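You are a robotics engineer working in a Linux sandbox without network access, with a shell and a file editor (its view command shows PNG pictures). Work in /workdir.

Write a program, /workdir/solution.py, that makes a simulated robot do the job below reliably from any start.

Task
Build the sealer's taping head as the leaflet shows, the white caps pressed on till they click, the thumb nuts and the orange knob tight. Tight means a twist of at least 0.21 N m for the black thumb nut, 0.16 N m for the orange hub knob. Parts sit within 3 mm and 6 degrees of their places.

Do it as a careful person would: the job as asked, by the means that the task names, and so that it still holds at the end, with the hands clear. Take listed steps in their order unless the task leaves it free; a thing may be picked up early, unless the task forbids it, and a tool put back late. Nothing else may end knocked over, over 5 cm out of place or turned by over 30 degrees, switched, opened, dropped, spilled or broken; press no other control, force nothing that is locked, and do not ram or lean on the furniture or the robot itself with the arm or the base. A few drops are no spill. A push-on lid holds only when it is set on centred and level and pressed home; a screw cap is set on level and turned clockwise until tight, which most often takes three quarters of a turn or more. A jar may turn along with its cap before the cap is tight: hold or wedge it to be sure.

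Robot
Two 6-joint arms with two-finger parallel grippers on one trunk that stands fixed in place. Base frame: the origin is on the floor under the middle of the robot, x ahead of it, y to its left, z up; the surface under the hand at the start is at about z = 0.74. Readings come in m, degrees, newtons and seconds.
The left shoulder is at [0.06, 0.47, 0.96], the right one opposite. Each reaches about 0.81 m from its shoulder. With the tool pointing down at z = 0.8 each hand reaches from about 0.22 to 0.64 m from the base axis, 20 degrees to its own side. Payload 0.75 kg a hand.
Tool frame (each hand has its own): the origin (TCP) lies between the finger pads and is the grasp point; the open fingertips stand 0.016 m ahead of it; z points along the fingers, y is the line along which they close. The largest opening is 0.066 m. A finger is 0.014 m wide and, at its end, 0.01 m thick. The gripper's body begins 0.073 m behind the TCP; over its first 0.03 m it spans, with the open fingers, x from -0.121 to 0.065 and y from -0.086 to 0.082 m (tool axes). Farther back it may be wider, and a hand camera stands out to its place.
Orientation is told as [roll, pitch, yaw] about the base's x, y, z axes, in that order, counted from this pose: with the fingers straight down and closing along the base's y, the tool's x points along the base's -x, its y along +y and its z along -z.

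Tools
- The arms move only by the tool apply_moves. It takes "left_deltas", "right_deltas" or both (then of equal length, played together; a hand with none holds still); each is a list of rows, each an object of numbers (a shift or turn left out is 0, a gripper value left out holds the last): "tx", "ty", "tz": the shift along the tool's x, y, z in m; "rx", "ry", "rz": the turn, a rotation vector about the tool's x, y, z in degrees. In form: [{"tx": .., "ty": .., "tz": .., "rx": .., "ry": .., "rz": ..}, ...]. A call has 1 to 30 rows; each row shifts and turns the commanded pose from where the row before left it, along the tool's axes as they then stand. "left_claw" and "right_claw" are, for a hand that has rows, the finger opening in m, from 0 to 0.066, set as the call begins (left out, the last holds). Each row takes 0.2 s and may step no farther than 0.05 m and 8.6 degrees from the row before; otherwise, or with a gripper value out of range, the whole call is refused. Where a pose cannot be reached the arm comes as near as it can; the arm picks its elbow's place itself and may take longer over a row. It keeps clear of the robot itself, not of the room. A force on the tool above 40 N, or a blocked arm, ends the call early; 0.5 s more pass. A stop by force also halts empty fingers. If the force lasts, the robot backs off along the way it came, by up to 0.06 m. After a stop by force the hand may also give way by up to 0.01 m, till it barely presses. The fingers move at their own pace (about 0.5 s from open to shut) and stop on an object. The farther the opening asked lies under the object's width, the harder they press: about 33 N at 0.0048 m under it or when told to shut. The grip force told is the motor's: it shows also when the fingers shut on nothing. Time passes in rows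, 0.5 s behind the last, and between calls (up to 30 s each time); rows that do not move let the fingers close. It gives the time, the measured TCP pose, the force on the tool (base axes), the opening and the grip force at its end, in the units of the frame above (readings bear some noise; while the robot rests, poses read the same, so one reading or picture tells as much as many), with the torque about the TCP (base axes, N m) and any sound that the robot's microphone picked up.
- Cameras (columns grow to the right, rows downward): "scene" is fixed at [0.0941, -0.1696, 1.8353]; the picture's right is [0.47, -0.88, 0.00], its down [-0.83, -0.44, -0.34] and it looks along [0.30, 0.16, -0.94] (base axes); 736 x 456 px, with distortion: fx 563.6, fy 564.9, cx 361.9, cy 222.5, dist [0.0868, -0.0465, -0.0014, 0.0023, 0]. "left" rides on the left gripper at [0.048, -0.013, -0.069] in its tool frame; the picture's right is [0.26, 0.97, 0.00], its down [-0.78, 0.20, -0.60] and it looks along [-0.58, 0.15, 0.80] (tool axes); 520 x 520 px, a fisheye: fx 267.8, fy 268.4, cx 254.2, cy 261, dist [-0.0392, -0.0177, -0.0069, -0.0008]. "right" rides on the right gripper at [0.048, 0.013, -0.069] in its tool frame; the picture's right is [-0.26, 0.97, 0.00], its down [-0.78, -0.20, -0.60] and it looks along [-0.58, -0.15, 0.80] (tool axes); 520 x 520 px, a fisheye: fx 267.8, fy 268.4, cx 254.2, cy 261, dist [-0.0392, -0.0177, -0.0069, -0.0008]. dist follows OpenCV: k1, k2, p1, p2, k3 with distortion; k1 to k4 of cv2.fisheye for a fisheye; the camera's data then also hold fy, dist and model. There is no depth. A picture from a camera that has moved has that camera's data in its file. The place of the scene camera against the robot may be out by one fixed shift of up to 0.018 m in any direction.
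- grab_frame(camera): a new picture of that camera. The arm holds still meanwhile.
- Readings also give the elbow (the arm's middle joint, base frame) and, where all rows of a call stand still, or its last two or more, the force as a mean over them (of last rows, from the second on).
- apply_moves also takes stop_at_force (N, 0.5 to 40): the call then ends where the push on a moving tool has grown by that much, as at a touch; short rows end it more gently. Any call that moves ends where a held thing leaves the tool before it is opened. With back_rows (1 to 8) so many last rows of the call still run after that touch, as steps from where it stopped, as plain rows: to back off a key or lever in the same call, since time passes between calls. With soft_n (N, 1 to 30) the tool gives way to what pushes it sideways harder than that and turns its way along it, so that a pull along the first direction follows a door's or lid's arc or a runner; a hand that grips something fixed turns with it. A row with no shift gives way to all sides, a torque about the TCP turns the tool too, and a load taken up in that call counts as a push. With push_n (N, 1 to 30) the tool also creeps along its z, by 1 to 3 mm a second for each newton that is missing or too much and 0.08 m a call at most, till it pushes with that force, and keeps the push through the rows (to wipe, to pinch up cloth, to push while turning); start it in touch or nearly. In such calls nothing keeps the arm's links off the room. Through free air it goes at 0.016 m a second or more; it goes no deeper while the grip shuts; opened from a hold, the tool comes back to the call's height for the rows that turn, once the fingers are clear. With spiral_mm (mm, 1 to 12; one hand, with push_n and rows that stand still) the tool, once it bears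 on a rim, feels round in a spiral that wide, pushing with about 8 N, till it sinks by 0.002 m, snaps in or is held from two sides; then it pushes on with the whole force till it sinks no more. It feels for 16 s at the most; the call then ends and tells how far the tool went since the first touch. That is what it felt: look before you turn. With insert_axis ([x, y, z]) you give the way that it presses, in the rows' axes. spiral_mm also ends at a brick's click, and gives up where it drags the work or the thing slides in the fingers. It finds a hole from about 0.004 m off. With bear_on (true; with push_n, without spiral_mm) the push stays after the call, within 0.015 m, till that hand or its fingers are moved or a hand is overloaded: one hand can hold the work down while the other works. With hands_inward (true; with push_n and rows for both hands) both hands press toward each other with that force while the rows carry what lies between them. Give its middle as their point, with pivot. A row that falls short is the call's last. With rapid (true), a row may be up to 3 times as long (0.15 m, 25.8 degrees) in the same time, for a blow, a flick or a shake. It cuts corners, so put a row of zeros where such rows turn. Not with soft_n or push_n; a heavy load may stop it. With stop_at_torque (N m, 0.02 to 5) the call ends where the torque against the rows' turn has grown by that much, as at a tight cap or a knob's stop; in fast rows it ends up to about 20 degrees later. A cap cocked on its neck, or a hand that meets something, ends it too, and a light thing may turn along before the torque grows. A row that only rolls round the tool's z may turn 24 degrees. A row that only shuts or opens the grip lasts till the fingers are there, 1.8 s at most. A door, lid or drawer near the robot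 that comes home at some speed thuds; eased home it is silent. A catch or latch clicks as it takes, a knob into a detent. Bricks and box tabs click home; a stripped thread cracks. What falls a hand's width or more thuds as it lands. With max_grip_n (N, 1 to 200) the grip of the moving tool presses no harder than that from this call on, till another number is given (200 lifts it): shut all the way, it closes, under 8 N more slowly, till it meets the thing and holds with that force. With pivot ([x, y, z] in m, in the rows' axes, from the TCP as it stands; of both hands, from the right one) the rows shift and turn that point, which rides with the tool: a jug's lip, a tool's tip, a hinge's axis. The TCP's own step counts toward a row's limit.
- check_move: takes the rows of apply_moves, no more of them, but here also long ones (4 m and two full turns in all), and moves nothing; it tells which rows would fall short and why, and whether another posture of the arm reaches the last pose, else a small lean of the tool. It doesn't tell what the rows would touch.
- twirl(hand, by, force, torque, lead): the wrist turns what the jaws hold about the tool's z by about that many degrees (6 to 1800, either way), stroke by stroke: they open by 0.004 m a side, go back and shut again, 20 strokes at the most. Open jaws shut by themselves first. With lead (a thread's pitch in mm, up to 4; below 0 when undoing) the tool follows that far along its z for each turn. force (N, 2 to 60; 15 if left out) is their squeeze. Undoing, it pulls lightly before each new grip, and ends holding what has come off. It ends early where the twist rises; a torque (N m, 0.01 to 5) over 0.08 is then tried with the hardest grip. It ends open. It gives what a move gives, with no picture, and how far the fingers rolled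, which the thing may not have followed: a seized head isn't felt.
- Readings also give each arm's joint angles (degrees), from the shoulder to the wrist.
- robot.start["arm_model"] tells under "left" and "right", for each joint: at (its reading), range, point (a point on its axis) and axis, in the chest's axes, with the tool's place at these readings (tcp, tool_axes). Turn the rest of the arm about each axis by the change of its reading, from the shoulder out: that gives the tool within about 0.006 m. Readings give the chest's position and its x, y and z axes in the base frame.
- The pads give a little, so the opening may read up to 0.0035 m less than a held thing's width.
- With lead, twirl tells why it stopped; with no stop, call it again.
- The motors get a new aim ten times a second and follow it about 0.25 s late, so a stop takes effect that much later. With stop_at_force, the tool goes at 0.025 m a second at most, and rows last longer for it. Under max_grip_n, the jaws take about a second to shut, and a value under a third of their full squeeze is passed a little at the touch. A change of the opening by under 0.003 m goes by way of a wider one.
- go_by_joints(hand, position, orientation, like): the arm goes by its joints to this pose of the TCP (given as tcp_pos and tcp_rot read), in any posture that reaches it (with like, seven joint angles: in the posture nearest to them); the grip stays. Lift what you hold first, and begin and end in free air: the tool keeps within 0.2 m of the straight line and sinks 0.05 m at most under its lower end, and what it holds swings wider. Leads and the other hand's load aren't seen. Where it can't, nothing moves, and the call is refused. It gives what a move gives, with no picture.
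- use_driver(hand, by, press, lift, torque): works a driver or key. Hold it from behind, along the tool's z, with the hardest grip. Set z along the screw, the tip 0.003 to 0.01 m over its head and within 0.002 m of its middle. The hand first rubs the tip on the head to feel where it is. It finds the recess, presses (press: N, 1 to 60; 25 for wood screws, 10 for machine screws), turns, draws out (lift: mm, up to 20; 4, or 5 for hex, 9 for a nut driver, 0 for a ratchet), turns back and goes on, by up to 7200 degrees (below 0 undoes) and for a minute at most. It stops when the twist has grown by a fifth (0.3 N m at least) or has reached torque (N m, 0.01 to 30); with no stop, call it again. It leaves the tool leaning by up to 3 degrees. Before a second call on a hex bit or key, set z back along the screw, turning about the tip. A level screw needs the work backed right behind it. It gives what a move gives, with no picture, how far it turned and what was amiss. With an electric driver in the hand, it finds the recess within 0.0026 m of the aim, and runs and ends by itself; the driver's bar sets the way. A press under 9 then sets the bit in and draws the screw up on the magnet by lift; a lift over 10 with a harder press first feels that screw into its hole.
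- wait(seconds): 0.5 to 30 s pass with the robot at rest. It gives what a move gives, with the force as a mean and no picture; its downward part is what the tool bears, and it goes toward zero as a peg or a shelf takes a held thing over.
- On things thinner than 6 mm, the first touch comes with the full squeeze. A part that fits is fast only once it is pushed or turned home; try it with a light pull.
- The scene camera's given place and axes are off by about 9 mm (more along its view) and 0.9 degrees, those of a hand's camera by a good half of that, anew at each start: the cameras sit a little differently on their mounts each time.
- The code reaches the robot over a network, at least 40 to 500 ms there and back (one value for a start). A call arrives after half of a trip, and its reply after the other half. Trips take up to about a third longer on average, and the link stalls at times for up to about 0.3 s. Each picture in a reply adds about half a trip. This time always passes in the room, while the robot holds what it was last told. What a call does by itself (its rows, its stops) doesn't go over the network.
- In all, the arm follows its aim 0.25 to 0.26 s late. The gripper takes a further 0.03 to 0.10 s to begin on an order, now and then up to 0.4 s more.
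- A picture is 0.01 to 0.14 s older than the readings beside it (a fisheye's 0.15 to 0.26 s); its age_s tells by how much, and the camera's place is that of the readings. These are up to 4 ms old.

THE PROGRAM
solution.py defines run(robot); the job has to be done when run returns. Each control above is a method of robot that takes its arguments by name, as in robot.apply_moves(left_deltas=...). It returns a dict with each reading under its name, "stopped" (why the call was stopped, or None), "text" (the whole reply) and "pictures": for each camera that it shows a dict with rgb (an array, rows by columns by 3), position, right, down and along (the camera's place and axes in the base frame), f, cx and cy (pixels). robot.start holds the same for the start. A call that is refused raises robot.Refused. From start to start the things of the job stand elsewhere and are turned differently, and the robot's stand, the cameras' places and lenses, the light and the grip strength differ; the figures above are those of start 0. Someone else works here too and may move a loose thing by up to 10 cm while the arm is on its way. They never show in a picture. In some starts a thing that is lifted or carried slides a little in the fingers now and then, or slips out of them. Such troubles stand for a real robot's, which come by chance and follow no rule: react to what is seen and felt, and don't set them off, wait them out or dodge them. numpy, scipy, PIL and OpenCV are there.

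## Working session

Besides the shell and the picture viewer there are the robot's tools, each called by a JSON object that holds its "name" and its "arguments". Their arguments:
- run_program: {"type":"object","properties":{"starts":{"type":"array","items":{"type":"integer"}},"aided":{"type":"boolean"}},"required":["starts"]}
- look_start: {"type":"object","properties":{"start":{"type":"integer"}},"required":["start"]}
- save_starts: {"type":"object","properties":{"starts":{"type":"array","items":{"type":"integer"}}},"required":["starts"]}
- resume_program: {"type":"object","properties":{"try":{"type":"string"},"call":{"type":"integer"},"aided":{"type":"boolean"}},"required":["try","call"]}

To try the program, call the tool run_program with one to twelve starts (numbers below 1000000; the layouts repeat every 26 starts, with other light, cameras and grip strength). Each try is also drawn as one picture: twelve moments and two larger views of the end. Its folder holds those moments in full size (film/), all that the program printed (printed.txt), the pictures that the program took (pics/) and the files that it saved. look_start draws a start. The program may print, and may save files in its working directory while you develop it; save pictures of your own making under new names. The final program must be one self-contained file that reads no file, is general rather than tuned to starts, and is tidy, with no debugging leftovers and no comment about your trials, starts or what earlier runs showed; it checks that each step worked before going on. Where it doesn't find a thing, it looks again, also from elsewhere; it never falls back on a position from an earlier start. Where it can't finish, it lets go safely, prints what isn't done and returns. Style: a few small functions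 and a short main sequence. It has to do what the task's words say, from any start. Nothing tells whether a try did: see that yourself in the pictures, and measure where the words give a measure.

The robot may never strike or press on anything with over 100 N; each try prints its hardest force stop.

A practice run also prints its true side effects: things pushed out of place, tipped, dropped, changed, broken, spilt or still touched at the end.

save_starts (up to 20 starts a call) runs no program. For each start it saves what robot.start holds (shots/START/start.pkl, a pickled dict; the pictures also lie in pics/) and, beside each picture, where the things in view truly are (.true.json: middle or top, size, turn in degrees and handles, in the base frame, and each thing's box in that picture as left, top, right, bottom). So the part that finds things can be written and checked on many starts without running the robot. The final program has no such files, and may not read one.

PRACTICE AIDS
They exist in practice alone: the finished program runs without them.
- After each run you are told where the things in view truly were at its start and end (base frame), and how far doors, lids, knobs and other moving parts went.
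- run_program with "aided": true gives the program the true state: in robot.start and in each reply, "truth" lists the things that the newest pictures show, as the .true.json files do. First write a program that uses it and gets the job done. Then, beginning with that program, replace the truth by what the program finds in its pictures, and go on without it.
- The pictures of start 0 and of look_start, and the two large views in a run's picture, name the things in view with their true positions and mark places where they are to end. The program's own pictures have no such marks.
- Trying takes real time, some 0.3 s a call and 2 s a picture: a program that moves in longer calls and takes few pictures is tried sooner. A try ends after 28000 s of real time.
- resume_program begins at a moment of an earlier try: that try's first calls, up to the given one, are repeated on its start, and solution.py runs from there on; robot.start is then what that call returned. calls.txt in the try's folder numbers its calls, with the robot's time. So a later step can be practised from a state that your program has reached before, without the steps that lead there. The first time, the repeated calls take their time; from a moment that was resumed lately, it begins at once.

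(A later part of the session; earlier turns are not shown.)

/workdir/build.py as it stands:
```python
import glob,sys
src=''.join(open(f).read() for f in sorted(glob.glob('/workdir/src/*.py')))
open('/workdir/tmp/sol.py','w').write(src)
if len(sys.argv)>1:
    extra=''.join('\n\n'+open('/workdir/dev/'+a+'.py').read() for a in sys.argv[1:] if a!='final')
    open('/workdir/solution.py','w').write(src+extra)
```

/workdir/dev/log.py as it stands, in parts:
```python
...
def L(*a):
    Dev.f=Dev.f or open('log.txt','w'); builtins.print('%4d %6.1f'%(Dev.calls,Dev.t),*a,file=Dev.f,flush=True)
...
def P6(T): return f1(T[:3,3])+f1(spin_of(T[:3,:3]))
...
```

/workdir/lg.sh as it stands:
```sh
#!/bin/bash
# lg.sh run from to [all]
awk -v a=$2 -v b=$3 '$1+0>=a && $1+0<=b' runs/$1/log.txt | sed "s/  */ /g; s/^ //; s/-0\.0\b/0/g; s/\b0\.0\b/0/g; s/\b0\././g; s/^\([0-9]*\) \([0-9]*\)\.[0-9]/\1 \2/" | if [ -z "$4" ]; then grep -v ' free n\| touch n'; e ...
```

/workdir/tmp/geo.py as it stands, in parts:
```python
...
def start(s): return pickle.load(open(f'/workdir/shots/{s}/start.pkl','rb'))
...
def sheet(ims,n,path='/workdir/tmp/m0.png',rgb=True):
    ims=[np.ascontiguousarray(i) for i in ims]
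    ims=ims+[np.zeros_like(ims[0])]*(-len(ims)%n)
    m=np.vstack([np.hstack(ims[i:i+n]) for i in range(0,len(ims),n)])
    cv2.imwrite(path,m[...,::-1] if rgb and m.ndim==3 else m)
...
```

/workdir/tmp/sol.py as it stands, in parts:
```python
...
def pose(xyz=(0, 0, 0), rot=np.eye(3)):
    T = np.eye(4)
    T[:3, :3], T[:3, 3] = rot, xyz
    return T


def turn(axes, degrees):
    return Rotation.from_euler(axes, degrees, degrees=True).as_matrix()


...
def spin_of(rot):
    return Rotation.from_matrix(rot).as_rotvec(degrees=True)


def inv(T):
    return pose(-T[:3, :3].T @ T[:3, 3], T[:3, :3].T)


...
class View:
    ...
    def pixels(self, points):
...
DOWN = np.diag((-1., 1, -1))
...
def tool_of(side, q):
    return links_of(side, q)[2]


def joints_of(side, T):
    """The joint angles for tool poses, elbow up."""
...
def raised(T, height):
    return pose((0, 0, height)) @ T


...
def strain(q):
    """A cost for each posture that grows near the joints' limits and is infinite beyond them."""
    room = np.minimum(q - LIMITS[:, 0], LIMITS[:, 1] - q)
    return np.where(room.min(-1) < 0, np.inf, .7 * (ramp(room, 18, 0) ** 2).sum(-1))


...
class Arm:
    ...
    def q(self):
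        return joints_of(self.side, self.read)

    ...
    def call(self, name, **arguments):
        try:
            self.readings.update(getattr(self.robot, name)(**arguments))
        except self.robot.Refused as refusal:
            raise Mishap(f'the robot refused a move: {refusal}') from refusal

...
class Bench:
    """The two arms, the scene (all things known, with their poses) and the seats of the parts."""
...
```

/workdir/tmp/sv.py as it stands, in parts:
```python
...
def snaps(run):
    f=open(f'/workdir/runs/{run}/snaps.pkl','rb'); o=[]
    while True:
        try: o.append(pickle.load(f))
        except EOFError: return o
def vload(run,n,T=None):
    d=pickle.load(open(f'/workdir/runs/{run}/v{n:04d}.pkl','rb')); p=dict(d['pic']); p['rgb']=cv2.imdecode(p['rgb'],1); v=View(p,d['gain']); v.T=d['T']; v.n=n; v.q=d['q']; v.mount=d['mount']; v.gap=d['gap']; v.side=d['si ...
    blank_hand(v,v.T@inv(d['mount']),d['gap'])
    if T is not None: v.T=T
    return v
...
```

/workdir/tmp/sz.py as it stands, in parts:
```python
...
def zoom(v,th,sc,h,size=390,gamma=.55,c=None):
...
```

View /workdir/tmp/m0.png

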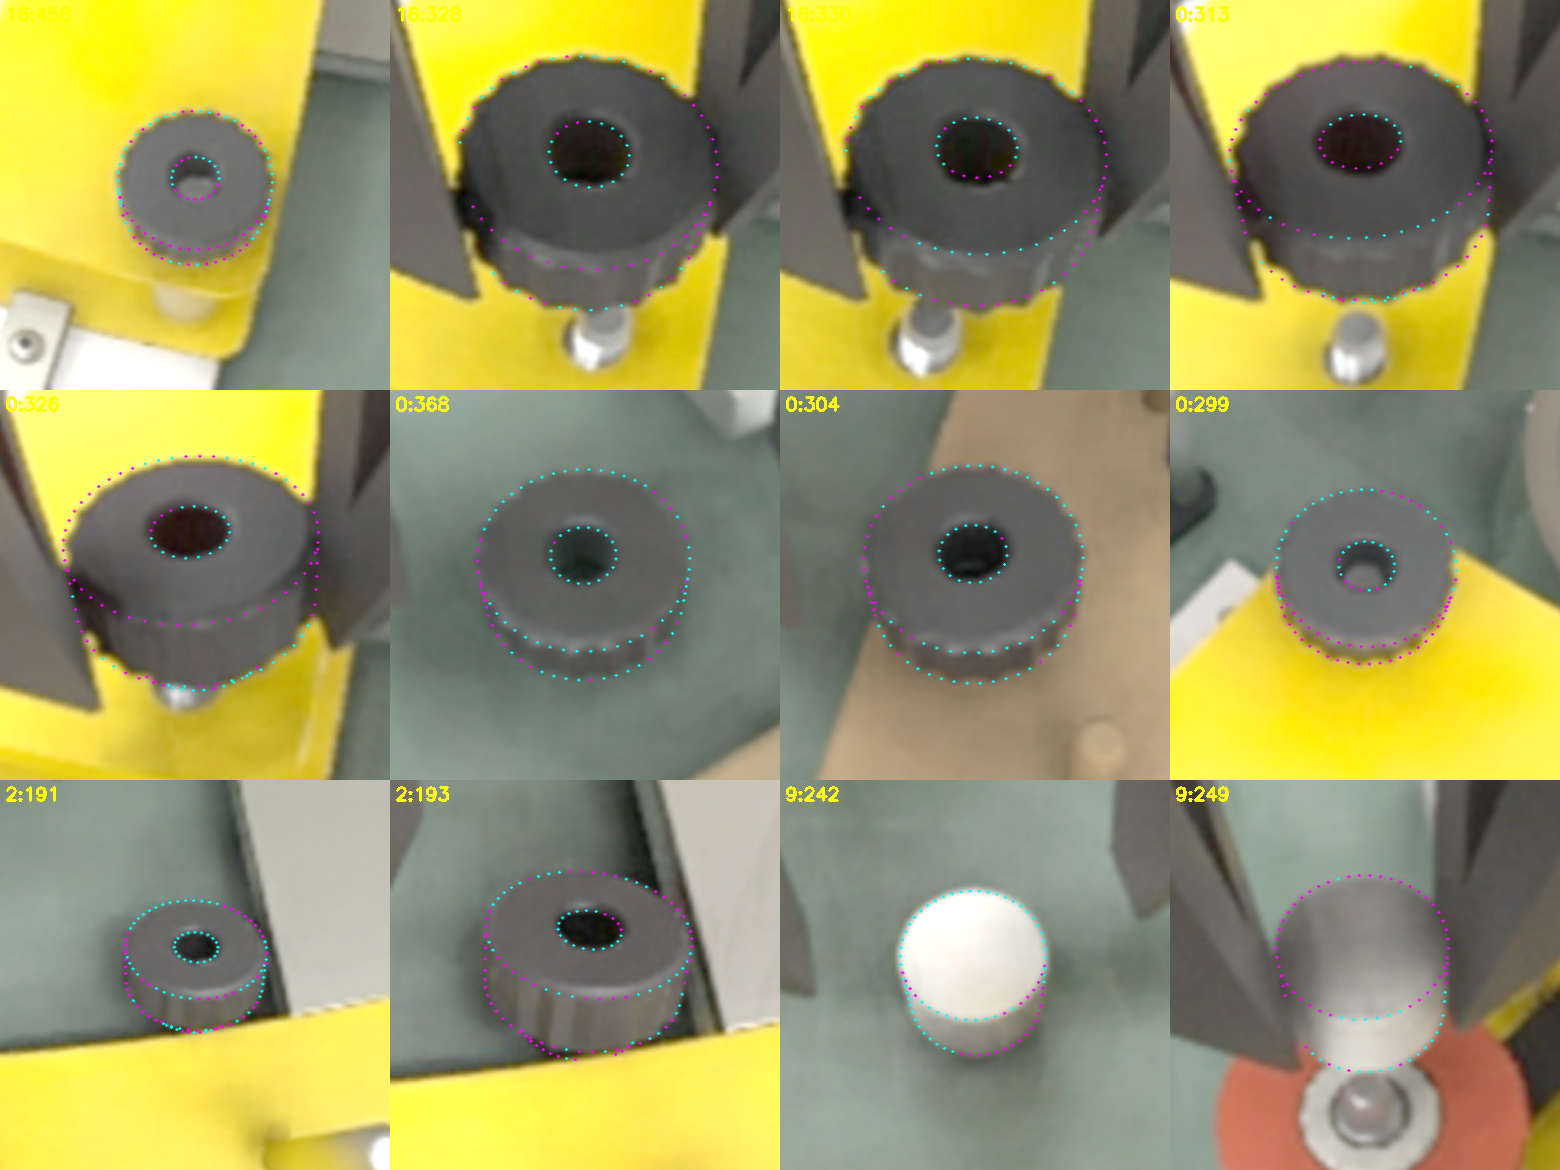

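```bash
cd /workdir; for r in 0 1 2 4 14 16; do echo == $r; awk '/MOVE /{nut=($0~/MOVE nut/)} nut' runs/012_start$r/log.txt | grep "touch n[3-7] to \[[^]]* 82[0-3]\.[0-9]\]\|went since\|STROKE 0\|SEATED nut\|RECOVER" | sed 's/  */ /g; s/call push_n=8//; s/gap.*first touch//; s/ T\[.*//' | cut -c1-110; done | grep -v "not where\|in the way"
```

```text
== 0
 193 452.2 l touch n3 to [467.8 182.0 821.7] miss [1.3 -0.9 4.0][-0.1 -0.3 -0.2] F[3.3 -3.2 14.6]
 194 469.1  spiral_mm=3 : [-0.0015, 0.0015, -0.0003]
 196 479.4 STROKE 0 of -240 h 5.5 > 3.9 turned 239 False
 299 719.5 SEATED nut [-0.4 0.6 -0.6][-0.6 -0.1 50.3] lifted -0.5 sup 0.23
 320 777.7 r touch n3 to [467.9 -85.0 821.7] miss [0.5 0.3 7.9][0.4 -0.1 -0.3] F[6.2 1.3 17.8]
 321 794.6  spiral_mm=3 : [0.0001, -0.0005, 0.0]
 332 811.9 r touch n3 to [467.2 -84.9 821.7] miss [0.4 0.3 7.0][0.1 -0.2 0.1] F[6.6 1.5 15.6]
 333 828.8  spiral_mm=4 : [-0.0003, -0.0001, -0.0028]
 335 832.7 RECOVER stopped in row 6 (right hand): the held thing left the tool; the commanded pose is now the 
 381 957.6 r touch n7 to [474.0 -85.7 821.7] miss [-0.2 0.1 21.1][0.1 -0.1 0.1] F[-5.4 -4.3 2.3]
 382 971.8  spiral_mm=3 : [-0.0062, 0.0094, 0.0005]
 393 990.0 r touch n7 to [469.4 -79.8 821.7] miss [-0.2 0.2 21.3][0.4 0.3 -0.0] F[-5.5 -3.5 4.4]
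 394 1007.4  spiral_mm=4 : [-0.0031, -0.0071, -0.0006]
 403 1021.3 RECOVER stopped in row 3 (right hand): the force on the tool passed its limit at 41 N (the reading
 491 1262.9 RECOVER stopped in row 28 (right hand): the held thing left the tool; the commanded pose is now th
== 1
 262 571.6 l touch n3 to [468.8 184.2 821.7] miss [0.7 -1.4 4.6][-0.1 -0.4 -0.3] F[3.3 -2.6 14.3]
 263 588.4  spiral_mm=3 : [0.0003, 0.0005, -0.0014]
 265 596.6 STROKE 0 of -240 h 4.9 > 4.5 turned 240 False
 364 835.0 SEATED nut [0.2 -0.5 -1.0][0.5 -0.1 70.3] lifted -0.8 sup 0.26
 380 870.4 r touch n4 to [468.7 -83.9 821.7] miss [0.0 -0.4 4.8][0.0 -0.2 -0.0] F[-1.8 -3.6 9.8]
 381 887.2  spiral_mm=3 : [-0.0003, 0.0, -0.003]
 383 895.8 STROKE 0 of -240 h 3.5 > 2.1 turned 239 False
 485 1139.7 SEATED nut [0.4 0.3 -0.0][-0.1 0.4 36.1] lifted 0.1 sup 0.28
 502 1176.2 r touch n3 to [391.7 61.8 821.7] miss [0.9 0.6 5.2][0.3 -0.1 -0.1] F[3.0 0.5 13.3]
 503 1187.1  spiral_mm=3 : [-0.0001, 0.0001, -0.0012] | stopped in row 2 (right hand): it sank and bears again
 512 1201.0 r touch n3 to [391.8 61.6 821.7] miss [0.8 1.0 5.1][0.4 -0.1 -0.4] F[1.3 -1.3 10.3]
 513 1211.9  spiral_mm=4 : [-0.0001, 0.0003, -0.0013] | stopped in row 2 (right hand): it sank and bears again
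 515 1215.2 RECOVER stopped in row 4 (right hand): the force on the tool passed its limit at 40 N (the reading
== 2
 262 575.9 l touch n3 to [417.5 235.2 821.7] miss [1.2 -0.9 5.5][-0.2 -0.4 -0.0] F[-0.9 0.5 13.7]
 263 592.7  spiral_mm=3 : [0.0, -0.0001, -0.002]
 265 602.3 STROKE 0 of -240 h 5.2 > 3.7 turned 239 False
 367 887.6 SEATED nut [1.1 0.0 3.0][0.5 1.2 46.4] lifted 3.3 sup 0.25
 387 929.1 r touch n3 to [416.4 -33.7 821.7] miss [2.1 0.8 4.5][0.4 -0.6 -0.3] F[7.1 7.9 9.7]
 388 945.2  spiral_mm=3 : [0.0, 0.0004, -0.0023] | stopped in row 2 (right hand): the force on the tool passed
 390 955.8 STROKE 0 of -240 h 3.6 > 2.8 turned 240 False
 496 1215.9 SEATED nut [0.8 0.1 -0.6][0.3 0.7 40.3] lifted -0.4 sup 0.29
 516 1253.8 r touch n3 to [341.8 113.8 821.7] miss [0.5 0.5 5.6][0.3 -0.1 0.1] F[3.3 1.8 13.2]
 517 1266.5  spiral_mm=3 : [-0.0002, 0.0013, -0.0022] | stopped in row 2 (right hand): it sank and bears again
 518 1270.5 STROKE 0 of -60 h 5.3 > 5.2 turned 60 False
 611 1433.9 NOT SEATED nut [0.9 0.2 3.4][-0.3 1.0 28.9] lifted 3.6 sup 0.25
 623 1462.6 RECOVER stopped in row 12 (left hand): the held thing left the tool; the commanded pose is now the
== 4
 186 456.6 l touch n3 to [468.4 183.9 821.7] miss [0.8 -0.4 6.0][-0.1 -0.4 -0.0] F[-0.7 0.6 14.5]
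 187 473.7  spiral_mm=3 : [-0.0008, 0.0018, -0.0005]
 198 493.6 l touch n4 to [470.6 182.7 821.7] miss [-0.1 0.9 4.9][-0.1 -0.3 -0.0] F[0.6 -3.0 15.6]
 199 510.6  spiral_mm=4 : [-0.0005, 0.0003, -0.002] | stopped in row 2 (left hand): it sank and bears again, o
 201 520.6 STROKE 0 of -240 h 5.2 > 4.0 turned 239 False
 291 778.0 RECOVER the fingers missed the nut
 323 864.2 l touch n4 to [468.5 183.4 821.7] miss [0.4 -0.5 9.5][-0.2 -0.1 -0.2] F[-3.0 5.9 15.1]
 324 881.2  spiral_mm=3 : [-0.0028, -0.0006, -0.0015]
 333 897.7 l touch n4 to [467.7 183.4 821.7] miss [0.3 -0.7 9.2][-0.6 0.1 0.2] F[-1.1 1.4 15.5]
 334 914.8  spiral_mm=4 : [0.003, 0.0061, -0.0006]
 345 935.5 l touch n4 to [469.9 182.5 821.7] miss [0.3 -0.5 11.7][-0.2 -0.2 -0.1] F[-4.8 6.1 19.7]
 346 952.6  spiral_mm=6 : [-0.0046, -0.0016, -0.0009]
 347 954.8 RECOVER the nut did not go onto its post
 408 1142.8 l touch n5 to [470.6 182.9 821.7] miss [3.2 -2.2 12.5][-0.6 -0.9 -0.2] F[-2.3 2.1 30.4]
 409 1159.8  spiral_mm=3 : [-0.0005, 0.0026, -0.0002]
 420 1180.2 l touch n4 to [470.6 183.4 821.7] miss [1.0 -0.0 8.7][-0.0 -0.7 -0.3] F[0.7 0.2 33.8]
 421 1197.2  spiral_mm=4 : [-0.0025, -0.0022, -0.0001]
 432 1217.6 l touch n4 to [469.6 184.1 821.7] miss [0.7 -0.0 10.6][-0.2 -0.5 0.2] F[-1.5 -1.3 22.4]
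 433 1234.7  spiral_mm=6 : [0.0002, -0.0039, 0.0002]
 434 1236.9 RECOVER the nut did not go onto its post
 460 1310.8 l touch n5 to [470.5 182.9 821.7] miss [1.1 -0.7 12.4][-0.3 -0.6 0.1] F[-5.7 2.2 31.2]
 461 1327.8  spiral_mm=3 : [0.0025, -0.0003, -0.0001]
 472 1347.6 l touch n5 to [470.1 182.2 821.7] miss [0.4 -0.4 13.3][0.0 -0.4 0.0] F[-0.3 -0.8 5.0]
 473 1362.8  spiral_mm=4 : [0.0037, 0.0091, -0.0001]
 484 1383.2 l touch n5 to [472.3 183.1 821.7] miss [0.5 -0.1 13.2][0.2 -0.5 -0.1] F[-1.8 1.3 39.1]
 485 1400.2  spiral_mm=6 : [-0.008, -0.0022, 0.0]
 486 1402.5 RECOVER the nut did not go onto its post
== 14
 303 773.3 l touch n3 to [418.3 133.6 821.7] miss [1.1 -1.3 5.5][-0.3 -0.1 -0.1] F[0.6 -3.4 13.1]
 304 790.2  spiral_mm=3 : [-0.002, 0.0025, -0.0016]
 315 807.8 l touch n3 to [418.4 133.6 821.7] miss [0.4 -0.4 5.5][-0.2 -0.2 -0.0] F[1.3 -1.4 12.2]
 316 822.2  spiral_mm=4 : [-0.0004, 0.0022, -0.0018] | stopped in row 2 (left hand): it sank and bears again, 
 318 830.9 STROKE 0 of -240 h 5.4 > 4.7 turned 240 False
 420 1094.7 SEATED nut [-0.4 0.2 -1.5][-0.5 -0.1 111.2] lifted -1.3 sup 0.22
 437 1141.4 r touch n3 to [418.8 -134.1 821.7] miss [0.4 0.0 6.7][0.1 -0.1 -0.0] F[-0.7 -2.0 13.6]
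 438 1158.2  spiral_mm=3 : [0.0001, -0.0003, -0.0017]
 446 1171.2 RECOVER stopped in row 3 (right hand): the force on the tool passed its limit at 40 N (the reading
 469 1224.9 r touch n3 to [417.5 -135.1 821.7] miss [1.8 1.2 6.2][0.5 -0.5 -0.1] F[0.2 -0.3 15.0]
 470 1241.9  spiral_mm=3 : [0.0, 0.0, -0.0012]
 472 1245.6 RECOVER stopped in row 5 (right hand): the force on the tool passed its limit at 40 N (the reading
 503 1324.6 r touch n7 to [421.2 -131.6 821.7] miss [1.4 0.4 20.2][1.1 -0.5 -0.3] F[-4.0 -8.1 37.2]
 504 1332.9  spiral_mm=3 : [-0.0064, 0.0071, -0.0002]
 512 1345.8 RECOVER stopped in row 4 (right hand): the force on the tool passed its limit at 40 N (the reading
== 16
 209 477.7 l touch n3 to [417.7 133.9 821.7] miss [1.6 -1.5 5.0][-0.4 -0.5 -0.4] F[2.2 -4.6 13.3]
 210 494.5  spiral_mm=3 : [0.0, -0.0001, -0.0017]
 212 506.0 STROKE 0 of -240 h 5.1 > 3.8 turned 240 False
 318 745.2 SEATED nut [-0.2 -0.3 0.4][0.5 -0.3 -0.8] lifted 0.5 sup 0.25
 336 795.7 r touch n3 to [418.0 -134.9 821.7] miss [0.7 0.5 5.1][0.1 -0.3 -0.0] F[3.0 2.4 16.1]
 337 812.5  spiral_mm=3 : [0.0001, 0.0, -0.0017]
 339 822.3 STROKE 0 of -240 h 4.8 > 3.5 turned 239 False
 458 1157.3 SEATED nut [0.3 0.2 -0.9][-0.2 0.1 -15.0] lifted -0.9 sup 0.25
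 477 1203.7 r touch n6 to [339.4 13.5 821.7] miss [-5.2 2.2 13.0][0.1 1.0 1.2] F[1.4 3.7 0.9]
 489 1232.9 r touch n7 to [340.4 7.7 821.7] miss [-8.6 -1.2 8.8][-1.8 2.8 1.3] F[-0.9 -3.8 0.5]
 501 1259.9 r touch n7 to [350.9 7.2 821.7] miss [3.0 -2.7 8.5][-0.2 -1.4 -0.9] F[0.5 -1.2 2.3]
 502 1277.5  spiral_mm=6 : [0.0038, -0.0014, -0.0027]
 503 1278.3 r touch n4 to [341.1 11.8 821.6] miss [16.8 -7.9 0.1][0.6 -4.4 60.0] F[6.9 9.6 9.6]
 503 1278.3 STROKE 0 of -60 h 1.8 > 1.7 turned 360 False
 509 1288.0 RECOVER the fingers missed the nut
```

```bash
cd /workdir; W=190 ./lg.sh 012_start9 243 268 all; grep -n "MOVE \|SEATED\|RECOVER\|UNFIN" runs/012_start9/log.txt | grep -v CHECK | sed 's/  */ /g' | cut -c1-130 | tail -22
```

```text
243 570 r touch n3 to [320.1 -189.5 769.4] miss [-.4 .1 -1.4][0 0 .1] F[1.5 1.2 5.3] T[-.19 .13 .03]
244 571 r touch n2 to [320.4 -189.4 759.2] miss [-1.6 -1.2 -1.0][-.3 .4 .1] F[-4.9 -3.5 4.1] T[-.21 .13 .06]
245 573 r free n1 to [320.4 -189.4 759.2] miss [.5 -.5 -.6][0 0 -.2] F[-.3 -.1 -4.4] T[-.08 .08 .01]
246 574 call right_claw=0 gap 17.2 grip 27.3 F[1.5 2.1 .2] T[-.11 .13 .00] 
246 574 AIM_AT
248 582 r free n29 to [342.6 4.0 847.6] miss [.4 .4 -.4][0 -.2 -.1] F[-7.1 -12.7 0] T[.15 -.01 .00]
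249 582 fit cap v249 moved [-1.1 .1 .1][-.1 0 0] sup .20/74 at [343.6 4.7 852.7] 
249 582 cam v249 moved [-.5 .1 0][.00 .03 .02] sup .48/601
249 582 fit black arm v249 moved [0 0 0][0 0 -.8] sup .40/288 at [391.5 36.1 788.8] yaw -147.9
250 585 r free n3 to [341.9 5.0 833.6] miss [-.4 .1 1.1][.1 -.2 .1] F[2.1 3.0 3.0] T[-.20 .15 .02]
251 585 fit cap v251 moved [-.2 0 .4][0 .3 0] sup .24/74 at [342.2 4.3 840.2] 
251 585 cam v251 moved [.2 -.1 -.1][.05 -.04 -.00] sup .47/558
251 585 fit black arm v251 moved [0 0 0][0 0 0] sup .40/223 at [391.5 36.1 788.8] yaw -147.9
252 587 r free n2 to [342.0 5.0 824.6] miss [-.2 0 .5][0 .2 .2] F[1.9 4.3 4.2] T[-.27 .05 .01]
253 588 r touch n1 to [342.0 5.0 823.6] miss [-.8 -.5 -2.4][0 .2 -.1] F[-5.3 -10.0 1.2] T[.23 -.17 .01]
254 590 r touch n2 to [341.2 4.5 815.6] miss [.4 1.0 .4][.1 -.1 0] F[1.1 .4 2.9] T[-.16 .12 .01]
255 593 call push_n=25 gap 17.3 grip 27.0 F[-4.9 -4.0 28.2] T[-.58 .03 -.03] heard: snap
255 593 pressed to [339.0 13.5 809.0]
256 595 CHECK_SEATED
257 598 r free n7 to [337.2 12.9 903.6] miss [2.4 -5.2 -21.0][-1.1 .1 -.1] F[-1.7 -1.7 -5.6] T[.19 -.13 -.01]
259 599 cam v259 moved [0 .2 .1][-.04 .12 .00] sup .48/755
259 599 fit cap v259 moved [-.1 -2.2 7.4][1.3 -1.3 0] sup .53/80 at [339.7 5.8 827.5] 
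259 599 NOT SEATED cap [1.5 -1.7 7.4][1.8 -.7 45.2] lifted 7.7 sup .53
259 599 MOVE cap(340 6 827 t2 s0.53) left cost .2 open 36 tilt 2>0 tcp [1.7 1.0 15.5] final [342.0 5.0 814.0]
261 608 r free n28 to [300.0 -560.0 1020.0] miss [.8 .5 .8][-1.0 -.6 -.4] F[5.1 -2.4 .5] T[.01 -.15 -.02]
263 616 l free n27 to [340.2 4.2 920.6] miss [1.4 -.4 -.8][-.1 .2 .2] F[-6.8 10.8 -1.3] T[-.15 -.05 -.01]
264 616 fit cap v264 moved [-1.0 5.5 -.1][1.5 3.6 0] sup .60/79 at [338.7 11.3 827.2] 
265 619 l free n4 to [339.7 9.4 862.2] miss [2.1 -1.3 1.9][-.2 .1 .2] F[1.9 -3.8 4.4] T[.35 .14 -.04]
266 619 fit cap v266 moved [0 .3 -1.6][3.1 2.5 -.1] sup .48/80 at [338.8 11.5 825.5] 
266 619 MOVE cap(339 12 826 t6 s0.53) left cost .3 open 36 tilt -6>0 tcp [1.0 1.7 15.5] final [342.0 5.0 814.0]
267 624 l free n10 to [341.1 9.6 919.9] miss [-1.8 3.4 -2.8][.7 .8 0] F[-11.4 16.5 -3.3] T[-.15 -.25 -.04]
268 624 fit cap v268 moved [-.7 -.8 1.2][1.1 .5 -.1] sup .64/79 at [338.0 10.7 826.7] 
217: 199 468.9 SEATED red roller [-1.0 -1.9 0.6][1.7 6.3 -149.8] lifted 2.6 sup 0.52
219: 199 468.9 MOVE nut(306 -129 749 t0L s0.51) right cost 0.5 open 45 tilt 5>5 tcp [-0.8 -0.2 20.0] via [314.0 -50.0 740.0]
234: 213 497.5 MOVE black roller(461 -578 765 t0L s0.75) right cost 0.0 open 66 tilt 0>-0 tcp [0.0 2.0 32.0] final [342.3 -103.8 7
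266: 237 555.1 SEATED black roller [0.3 -1.7 0.8][2.6 -5.1 148.4] lifted 2.6 sup 0.51
267: 237 555.1 MOVE cap(322 -189 746 t0L s0.43) right cost 0.5 open 36 tilt -0>-0 tcp [-1.9 -0.5 18.5] final [342.6 4.0 814.0]
294: 259 599.6 NOT SEATED cap [1.5 -1.7 7.4][1.8 -0.7 45.2] lifted 7.7 sup 0.53
295: 259 599.6 MOVE cap(340 6 827 t2 s0.53) left cost 0.2 open 36 tilt 2>0 tcp [1.7 1.0 15.5] final [342.0 5.0 814.0]
301: 266 619.1 MOVE cap(339 12 826 t6 s0.53) left cost 0.3 open 36 tilt -6>0 tcp [1.0 1.7 15.5] final [342.0 5.0 814.0]
335: 291 666.2 RECOVER the cap is not on its post
343: 302 690.0 MOVE cap(349 -533 746 t0L s0.44) right cost 0.6 open 36 tilt -0>-0 tcp [-1.4 -1.4 18.5] final [341.3 6.0 814.0]
375: 326 768.7 SEATED cap [0.3 -0.8 0.1][0.2 0.7 -29.9] lifted 0.2 sup 0.43
376: 326 768.7 MOVE cap(571 254 760 t76 s0.33) left cost 4.5 open 36 tilt -1>75 tcp [13.0 -0.0 14.1] final [342.5 -103.5 814.0]
380: 330 794.5 RECOVER the cap is not where it was
388: 341 818.6 MOVE cap(276 196 770 t95 s0.26) left cost 3.2 open 36 tilt -40>55 tcp [8.7 -0.0 17.0] final [342.5 -103.5 814.0]
391: 343 825.5 RECOVER the cap is not where it was
464: 473 1135.2 UNFINISHED no cap was found
465: 473 1135.2 MOVE white roller(559 -593 767 t0L s0.64) right cost 0.4 open 42 tilt -20>-20 tcp [-1.3 1.3 35.3] final [465.9 8.2
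497: 500 1202.3 RECOVER the white roller is not on its post
506: 513 1235.6 MOVE white roller(466 37 783 t0L s0.47) left cost 0.4 open 42 tilt 15>15 tcp [1.0 -1.7 44.5] final [465.9 8.2 756.
538: 540 1280.5 SEATED white roller [0.1 0.3 0.3][-0.5 -0.3 15.1] lifted 0.4 sup 0.37
539: 540 1280.5 MOVE brass roller(549 -524 767 t0L s0.65) right cost 0.0 open 46 tilt -5>-5 tcp [2.0 0.0 34.8] final [455.9 -49.8 
570: 568 1333.3 SEATED brass roller [-0.0 -0.0 0.7][0.5 -0.4 -104.9] lifted 0.9 sup 0.23
```

```bash
cd /workdir; W=190 ./lg.sh 012_start9 276 292 all | grep -v "cam v"; W=190 ./lg.sh 012_start9 314 326 all | grep -v "cam v"; cd tmp; cat > t34.py <<'E'
from sz import *
ims=[]
run='012_start9'
for n in (251,259,264,266,291,326,568,540):
    v=vload(run,n); S=[s for s in snaps(run) if s['views'][-1][0]==n]; v.T=S[-1]['views'][-1][1]
    c=v.pixels(np.array([340,8,815.])); im=zoom(v,[],[],70,c=c,gamma=.8); cv2.putText(im,str(n),(5,20),0,.6,(255,255,0),2); ims.append(im)
sheet(ims,4)
E
rm -f m0.png; python3 t34.py
```

```text
276 639 l free n20 to [342.0 5.0 847.6] miss [2.2 3.8 -6.2][.7 0 .5] F[12.8 -15.8 -5.2] T[.21 .23 .03]
277 639 fit cap v277 moved [-.6 -.5 1.2][-.1 -14.8 0] sup .28/59 at [344.3 9.1 846.5] 
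277 639 fit black arm v277 moved [0 0 0][0 0 -.6] sup .11/385 at [391.3 36.4 788.8] yaw -148.5
278 645 l free n15 to [341.5 5.8 833.6] miss [-1.2 .5 -1.9][-.1 .1 .2] F[-8.1 18.6 -2.0] T[-.34 .02 -.02]
279 645 fit cap v279 moved [-1.3 .1 1.3][0 -3.2 0] sup .41/57 at [340.8 6.5 836.4] 
279 645 fit black arm v279 moved [0 0 0][0 0 -.2] sup .14/335 at [391.3 36.5 788.8] yaw -148.7
280 647 l free n4 to [341.3 6.0 824.6] miss [-.9 -2.4 4.8][-.6 -.1 0] F[-6.8 16.2 3.6] T[-.23 .02 .00]
281 649 l free n1 to [341.3 6.0 824.6] miss [-.6 -2.8 4.4][-.7 -.1 -.1] F[.7 -3.4 9.7] T[.26 .07 .07]
282 650 l free n1 to [341.3 6.0 824.6] miss [-1.2 -2.0 3.9][-.2 -.3 -.2] F[-4.2 2.6 7.4] T[-.26 -.02 -.07]
283 652 l free n1 to [341.3 6.0 824.6] miss [-1.1 -2.1 3.4][-.3 -.3 -.2] F[-1.9 .3 11.1] T[.31 .04 -.01]
284 653 l touch n1 to [341.3 6.0 823.6] miss [-.8 -2.7 3.7][-.4 -.3 -.4] F[-8.8 10.4 10.7] T[-.29 -.20 -.12]
285 655 l touch n4 to [340.5 3.3 815.6] miss [2.6 -2.9 10.6][-1.0 -.5 0] F[-1.2 -4.8 16.7] T[.10 .10 -.01]
286 658 call push_n=8 spiral_mm=3 gap 16.8 grip 26.6 F[5.6 -11.2 4.9] T[.28 .12 .07] the left tool went since the first touch: [-.001, .0032, -.009] | stopped in row 2 (left hand): it sank a
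286 658 . []
286 658 pressed to [341.9 4.0 817.3]
287 660 call push_n=25 gap 16.9 grip 26.9 F[.4 -.6 22.4] T[.48 .28 .08] 
287 660 pressed to [346.6 -2.8 816.2]
288 662 CHECK_SEATED
289 665 l free n7 to [342.8 -5.5 903.4] miss [-1.6 0 -14.3][.2 .5 .3] F[1.2 1.4 -5.4] T[-.23 -.16 -.04]
291 666 fit cap v291 moved [-.1 -.1 -.1][0 0 0] sup .01/74 at [341.5 6.1 820.0] 
291 666 RECOVER the cap is not on its post
292 667 SEARCH_NEAR
314 736 fit cap v314 moved [-1.2 .2 -.1][0 -.3 0] sup .32/74 at [339.6 6.0 852.2] 
314 736 fit black arm v314 moved [0 0 0][0 0 5.6] sup .32/310 at [392.8 34.3 788.8] yaw -143.1
315 739 r free n6 to [346.0 -.8 833.6] miss [-1.4 -.3 -.7][-.3 .1 -.2] F[7.6 12.5 -1.7] T[-.22 .04 .00]
316 739 fit cap v316 moved [2.4 .5 10.2][-.5 14.8 0] sup .45/67 at [342.6 -4.0 828.4] 
316 739 fit black arm v316 moved [0 0 0][0 0 .1] sup .42/245 at [392.8 34.3 788.8] yaw -143.0
317 745 r free n16 to [346.1 -.9 824.6] miss [-3.0 1.6 -.9][.1 .3 .7] F[7.6 12.4 -2.9] T[-.18 .14 -.04]
318 746 r free n1 to [346.1 -.9 824.6] miss [-.2 .1 -.6][0 -.1 .3] F[2.2 5.1 -3.9] T[.08 -.04 .00]
319 747 r touch n1 to [346.1 -.9 823.6] miss [0 .2 .9][.1 -.1 .1] F[2.1 4.1 -3.6] T[.11 .02 .00]
320 749 r touch n3 to [346.1 -.7 815.6] miss [.4 .6 3.5][.5 -.2 -.3] F[-.6 -.4 7.7] T[-.30 .22 .01]
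321 760 call push_n=8 spiral_mm=3 gap 17.1 grip 26.9 F[-7.7 -5.0 14.1] T[-.25 .09 .00] the right tool went since the first touch: [-.0033, .0074, -.0032]
321 760 pressed to [343.6 7.5 816.0]
322 762 call push_n=25 gap 17.3 grip 27.5 F[2.7 6.9 12.4] T[-.29 .23 -.11] 
322 762 pressed to [354.0 16.1 802.6]
323 764 call right_claw=.025 gap 25.0 grip .2 F[-.9 -3.5 -.8] T[.09 -.06 -.01] right hand out of reach, approached as far as the arm can: row 1 (row 1: the arm can't take that pose from this
323 764 CHECK_SEATED
324 767 r free n7 to [354.2 11.7 904.7] miss [-7.1 -15.0 -23.8][1.2 -.7 .4] F[0 -1.0 -6.2] T[.17 -.19 -.03]
326 768 fit cap v326 moved [.7 -.5 .1][0 .7 0] sup .43/80 at [345.3 -.5 820.2] 
326 768 SEATED cap [.3 -.8 .1][.2 .7 -29.9] lifted .2 sup .43
326 768 MOVE cap(571 254 760 t76 s0.33) left cost 4.5 open 36 tilt -1>75 tcp [13.0 0 14.1] final [342.5 -103.5 814.0]
```

View /workdir/tmp/m0.png

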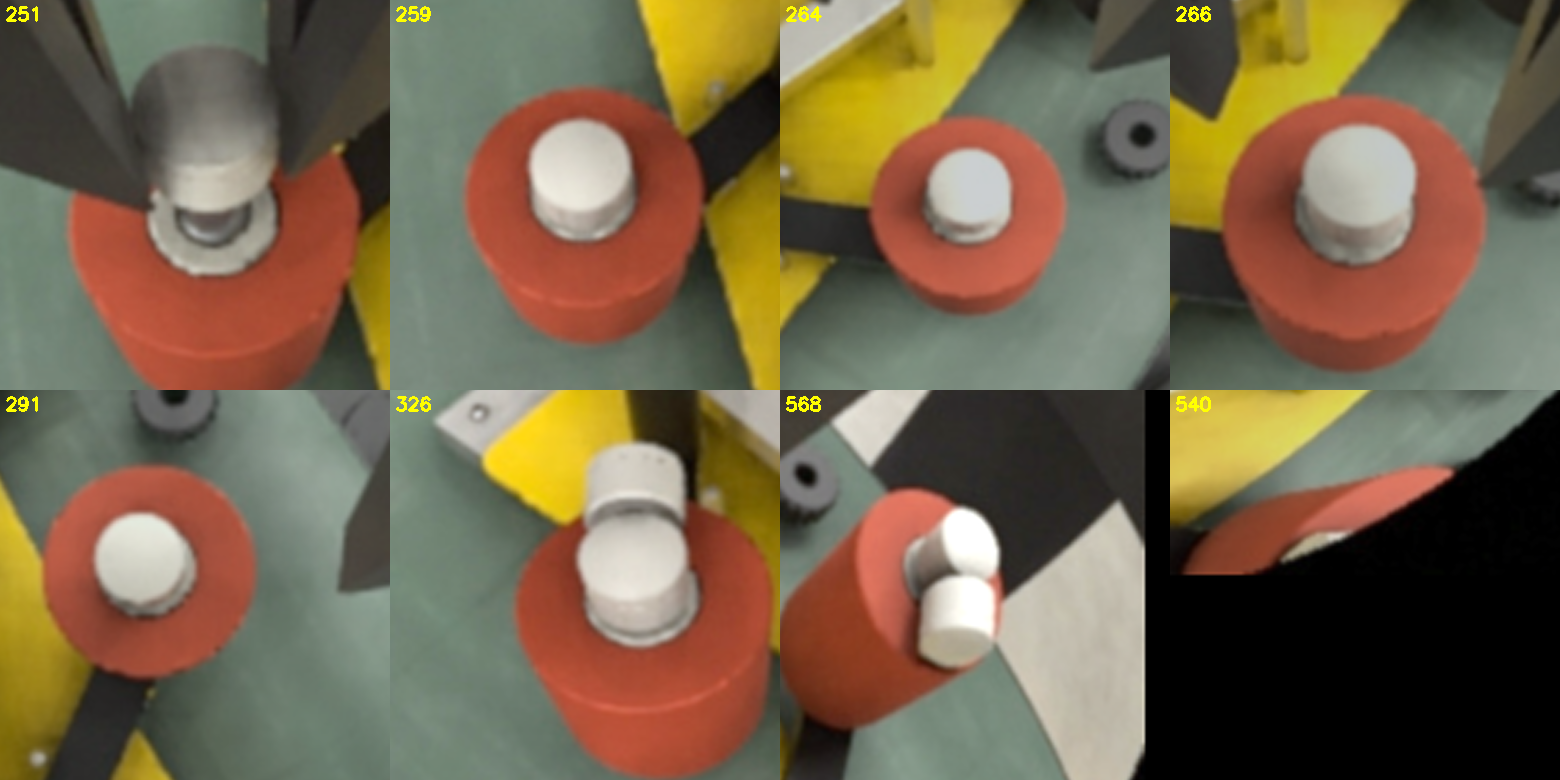

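```bash
cd /workdir; W=150 ./lg.sh 012_start9 474 500 all | sed 's/ T\[.*//'; W=150 ./lg.sh 012_start11 152 217 all | sed 's/ T\[.*//' | grep -v "free n\|cam v"
```

```text
474 1146 r free n24 to [557.2 -591.9 881.2] miss [-1.9 -.2 -1.1][.3 0 -.1] F[-11.3 .8 .1]
475 1146 fit white roller v475 moved [.5 0 .2][.1 0 0] sup .73/145 at [559.1 -593.3 767.2] 
476 1149 r free n4 to [557.7 -592.0 823.4] miss [-3.8 1.0 -1.3][.2 .4 .3] F[0 -.5 3.8]
477 1149 fit white roller v477 moved [.2 -.2 .3][.1 0 0] sup .74/144 at [559.3 -593.5 767.5] 
478 1150 r free n1 to [557.9 -592.2 823.7] miss [-3.0 .6 -2.8][-.2 .6 .2] F[-11.7 1.2 .6]
479 1152 r free n1 to [557.9 -592.2 823.7] miss [-1.1 1.2 -1.6][.3 .2 -.1] F[-10.7 1.9 .2]
480 1153 r touch n3 to [557.1 -591.3 810.6] miss [-.2 -.4 .5][-.1 0 0] F[2.4 -.3 3.7]
481 1155 r touch n3 to [557.4 -591.6 799.1] miss [-.1 -.1 -.3][0 .2 .1] F[1.8 .3 3.9]
482 1157 r touch n3 to [557.6 -591.9 787.5] miss [-.3 .1 -.4][0 .2 -.2] F[1.1 -.7 3.9]
483 1158 r touch n3 to [557.9 -592.2 776.0] miss [1.2 .1 .7][.1 -.3 0] F[1.6 .1 3.1]
484 1160 call right_claw=0 gap 22.1 grip 26.5 F[3.8 -.1 6.1]
484 1160 AIM_AT
487 1176 r free n39 to [465.9 8.2 837.6] miss [.2 -1.1 -1.0][-.4 -.1 -.1] F[1.8 2.4 3.1]
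488 1176 fit white roller v488 moved [-5.9 0 -.4][.1 -11.3 .2] sup .41/132 at [465.0 2.0 862.6] 
488 1176 cam v488 moved [-.4 -.6 -.1][.08 -.08 -.08] sup .44/661
489 1181 r free n12 to [465.9 8.2 823.6] miss [1.0 .6 1.7][-.1 -.4 -.1] F[11.5 13.1 -3.3]
490 1181 fit white roller v490 moved [-.5 .1 .4][-.3 -1.0 -1.0] sup .55/130 at [467.6 9.2 851.4] 
490 1181 cam v490 moved [-.1 -.1 -.2][.08 -.04 .01] sup .50/582
491 1183 r free n2 to [465.9 8.2 814.6] miss [-.1 .1 -.6][-.2 0 0] F[2.1 2.2 3.8]
492 1184 r touch n1 to [465.9 8.2 813.6] miss [-.4 -.1 -.7][0 0 .1] F[2.4 3.3 4.6]
493 1186 r touch n3 to [465.5 8.1 805.6] miss [1.7 2.2 5.5][.7 -.4 -.3] F[3.9 4.6 6.5]
494 1194 call push_n=8 spiral_mm=3 gap 22.0 grip 27.1 F[-.6 .5 -.6]
494 1194 . []
494 1194 pressed to [464.6 21.3 771.7]
494 1194 LOWER
495 1195 r touch n4 to [464.6 21.3 755.7] miss [-1.9 3.7 3.5][.7 -.1 -.1] F[3.4 6.3 7.1]
496 1197 r touch n1 to [462.8 25.0 755.0] miss [.1 .3 1.3][.2 -.1 -.2] F[1.3 2.0 5.6]
497 1198 CHECK_SEATED
498 1201 r free n7 to [463.4 23.4 862.9] miss [-.1 -1.3 -3.6][-.5 .2 0] F[-1.1 -1.0 -6.3]
500 1202 cam v500 moved [.2 .5 -.6][-.10 .04 .04] sup .52/998
500 1202 fit white roller v500 moved [.1 0 -.2][-.2 .5 0] sup .03/140 at [465.6 8.4 782.6] 
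500 1202 RECOVER the white roller is not on its post
152 366 fit link v152 moved [.6 -.1 .6][0 -.4 .3] sup .46/161 at [362.7 -85.2 837.9] 
152 366 fit black arm v152 moved [0 0 0][0 0 -.4] sup .39/187 at [342.2 -14.9 788.8] yaw -147.5
152 366 fit blue arm v152 moved [0 0 0][0 0 .1] sup .34/194 at [329.4 -178.7 788.8] yaw 148.0
154 368 fit link v154 moved [.7 0 0][.1 -.2 .1] sup .51/160 at [362.5 -85.2 830.1] 
154 368 fit black arm v154 moved [0 0 0][0 0 0] sup .40/191 at [342.2 -14.9 788.8] yaw -147.5
154 368 fit blue arm v154 moved [0 0 0][0 0 0] sup .35/189 at [329.4 -178.7 788.8] yaw 148.0
159 377 l touch n3 to [363.4 -83.0 806.6] miss [-1.3 1.3 -2.0][.1 .1 .1] F[2.4 -2.8 3.1]
160 378 l touch n2 to [363.4 -83.0 796.5] miss [.1 -.2 -1.1][.2 0 -.3] F[-11.0 15.3 -.1]
161 380 l touch n2 to [363.4 -82.9 786.5] miss [1.2 -1.1 1.8][-.1 -.4 0] F[.6 -2.0 4.1]
162 382 l touch n4 to [364.6 -84.1 778.5] miss [-.2 -.2 1.2][.1 .3 -.2] F[-10.6 15.3 5.2]
162 382 LOWER
163 383 l touch n3 to [364.4 -84.3 769.0] miss [.7 -3.1 10.9][-.9 -.3 -.4] F[.2 0 11.9]
164 384 CHECK_SEATED
167 388 fit link v167 moved [-.6 -2.2 8.0][2.7 -1.6 -.9] sup .77/154 at [365.5 -84.3 782.4] 
167 388 NOT SEATED link [-.6 -2.2 8.0][2.7 -1.7 -1.6] lifted 11.4 sup .77
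167 388 MOVE link(366 -84 782 t3 s0.77) right cost 1.0 open 36 tilt 3>0 tcp [22.0 0 13.4] final [363.4 -82.9 770.0]
171 404 fit link v171 moved [-.2 -2.4 -.5][2.5 -1.3 -.1] sup .57/205 at [365.3 -86.7 782.0] 
173 407 fit link v173 moved [-.4 -.9 -.4][1.1 1.5 .2] sup .57/163 at [364.9 -87.7 781.6] 
177 413 r touch n3 to [372.0 -67.2 806.3] miss [-.2 .1 -.5][-.2 -.1 .3] F[1.1 2.2 3.4]
178 415 r touch n3 to [371.8 -67.7 792.5] miss [.4 0 -1.1][-.1 .2 -.2] F[2.0 2.3 3.7]
179 416 call right_claw=0 gap 17.2 grip 33.0 F[-.1 -1.1 5.8]
179 416 AIM_AT
181 420 fit link v181 moved [.2 -.7 -.3][-.1 .2 .1] sup .53/153 at [362.4 -83.3 817.2] 
181 420 fit black arm v181 moved [0 0 0][0 0 .1] sup .41/168 at [342.3 -15.0 788.8] yaw -147.3
183 423 fit link v183 moved [.1 -.1 .1][-.2 -.1 0] sup .55/153 at [361.7 -83.0 800.1] 
183 423 fit black arm v183 moved [0 0 0][0 0 .1] sup .39/184 at [342.3 -15.0 788.8] yaw -147.3
188 431 r touch n1 to [363.4 -82.9 786.5] miss [-.1 .6 -.2][.2 0 0] F[3.5 3.3 2.4]
189 433 r touch n3 to [363.2 -82.3 778.5] miss [.3 .2 1.5][.1 0 -.1] F[.7 .6 4.9]
189 433 LOWER
190 434 r touch n3 to [363.5 -82.1 769.0] miss [.5 .4 7.0][0 0 0] F[-3.6 -3.4 13.8]
191 435 r touch n2 to [364.0 -81.7 769.0] miss [0 .1 7.0][.1 0 0] F[-4.2 -3.8 14.3]
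192 436 CHECK_SEATED
195 440 fit link v195 moved [-.1 .7 6.2][1.7 1.5 .2] sup .57/171 at [362.8 -82.7 780.6] 
195 440 NOT SEATED link [-.1 .7 6.2][1.7 1.5 .1] lifted 9.2 sup .57
195 440 MOVE link(363 -83 781 t2 s0.57) right cost .7 open 36 tilt -12>-10 tcp [12.8 0 9.0] final [363.4 -82.9 770.0]
197 445 fit link v197 moved [-.1 1.0 .7][-.1 1.4 -.1] sup .58/213 at [362.7 -81.6 781.3] 
199 448 fit link v199 moved [.5 1.2 .6][-1.5 -.2 0] sup .56/200 at [363.2 -80.4 782.0] 
201 451 r touch n3 to [367.0 -67.1 808.5] miss [.3 1.3 2.2][.1 0 .1] F[.2 -1.1 3.7]
202 453 r touch n3 to [367.0 -67.5 797.1] miss [1.9 .5 .4][.2 -.1 0] F[3.1 3.4 2.6]
203 454 r touch n3 to [366.9 -67.9 785.8] miss [.2 -.4 .8][.2 -.1 0] F[2.6 2.5 2.3]
204 456 call right_claw=0 gap 16.9 grip 32.7 F[4.6 6.1 8.4]
204 456 AIM_AT
206 460 fit link v206 moved [.2 -.8 0][0 -.2 -.2] sup .52/167 at [362.5 -86.1 813.6] 
206 460 fit black arm v206 moved [0 0 0][0 0 1.1] sup .38/167 at [342.6 -15.4 788.8] yaw -146.1
206 460 fit blue arm v206 moved [0 0 0][0 0 4.0] sup .25/140 at [328.0 -181.3 788.8] yaw 152.0
208 462 fit link v208 moved [-.1 -.1 .2][-.1 -.1 0] sup .52/167 at [361.1 -84.0 800.9] 
208 462 fit black arm v208 moved [0 0 0][0 0 .1] sup .38/178 at [342.6 -15.5 788.8] yaw -146.0
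208 462 fit blue arm v208 moved [0 0 0][0 0 0] sup .17/91 at [328.0 -181.2 788.8] yaw 152.0
211 468 r touch n1 to [362.6 -83.6 786.5] miss [-.5 .2 .3][0 .1 .1] F[-7.8 -9.3 1.2]
212 470 r touch n3 to [362.1 -83.5 778.5] miss [-.2 -.5 -1.2][-.1 0 -.1] F[-2.0 -2.7 3.3]
212 470 LOWER
213 471 r touch n2 to [361.8 -84.0 769.0] miss [.8 1.0 1.5][.3 -.1 0] F[2.4 1.9 4.3]
214 472 CHECK_SEATED
217 476 fit link v217 moved [.2 1.1 -.1][.8 -.9 -.1] sup .61/192 at [361.6 -83.2 774.3] 
217 476 SEATED link [.2 1.1 -.1][.9 -.9 -.1] lifted 1.8 sup .61
217 476 MOVE red roller(403 -625 764 t0L s0.76) right cost 0 open 66 tilt 0>-0 tcp [1.9 -.5 32.0] final [294.1 -48.2 762.0]
```

```bash
cd /workdir; cat > dev/probe1.py <<'E'
def run(robot):
    bench=Bench(robot); out=[]; rng=np.random.default_rng(int(abs(robot.start['left_tcp_pos'][0])*1e4)); t0=time.time()
    def row(a,b):
        s=inv(a)@b; return dict(zip(('tx','ty','tz','rx','ry','rz'),map(float,(*s[:3,3]/1000,*spin_of(s[:3,:3])))))
    arm=bench.arms[0]
    for dz in (-5,3,-20):
        T=raised(arm.read,dz); t=arm.readings['time']
        arm.call('go_by_joints',hand='left',position=list(T[:3,3]/1000),orientation=list(Rotation.from_matrix(T[:3,:3]@DOWN).as_euler('xyz',degrees=True)),like=arm.readings['left_joint angles'])
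        L('goby',dz,arm.readings['time']-t,P6(inv(T)@arm.read),arm.readings['left_joint angles'],arm.q)
    arm.call('go_by_joints',hand='left',position=list(arm.home[:3,3]/1000),orientation=[0,0,0]); L(list(arm.readings))
    while len(out)<170 and time.time()-t0<400:
        arm=bench.arms[len(out)%2]; sg=1 if arm.side=='left' else -1
        R=turn('z',rng.uniform(-180,180))@turn('y',-rng.choice([0,rng.uniform(-55,70),rng.uniform(-55,70)]))@DOWN
        T=pose((430,sg*rng.uniform(-130,620),rng.uniform(750,930)),R)
        P=np.array([pose((-10*k,0,0))@T for k in range(28)]); q=joints_of(arm.side,P); ok=np.isfinite(strain(q))
        if ok.sum()<8 or not ok[14:].any(): continue
        k0=ok.argmax(); k1=k0+np.cumprod(ok[k0:]).sum()
        if k1<14: continue
        P=P[k0:k1]; mid=tool_of(arm.side,(q[k0]+joints_of(arm.side,arm.home))/2)
        path=[arm.home,mid,*P]
        try: r=robot.check_move(**{arm.side+'_deltas':[row(a,b) for a,b in zip(path,path[1:])]}); txt=r['text'] if isinstance(r,dict) else str(r)
        except robot.Refused as e: txt='REF '+str(e)
        out.append((arm.side,P,txt)); pickle.dump(out,open('probe.pkl','wb'))
    L('time',time.time()-t0,len(out))
E
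python3 build.py log probe1
```

```text
(no output)
```

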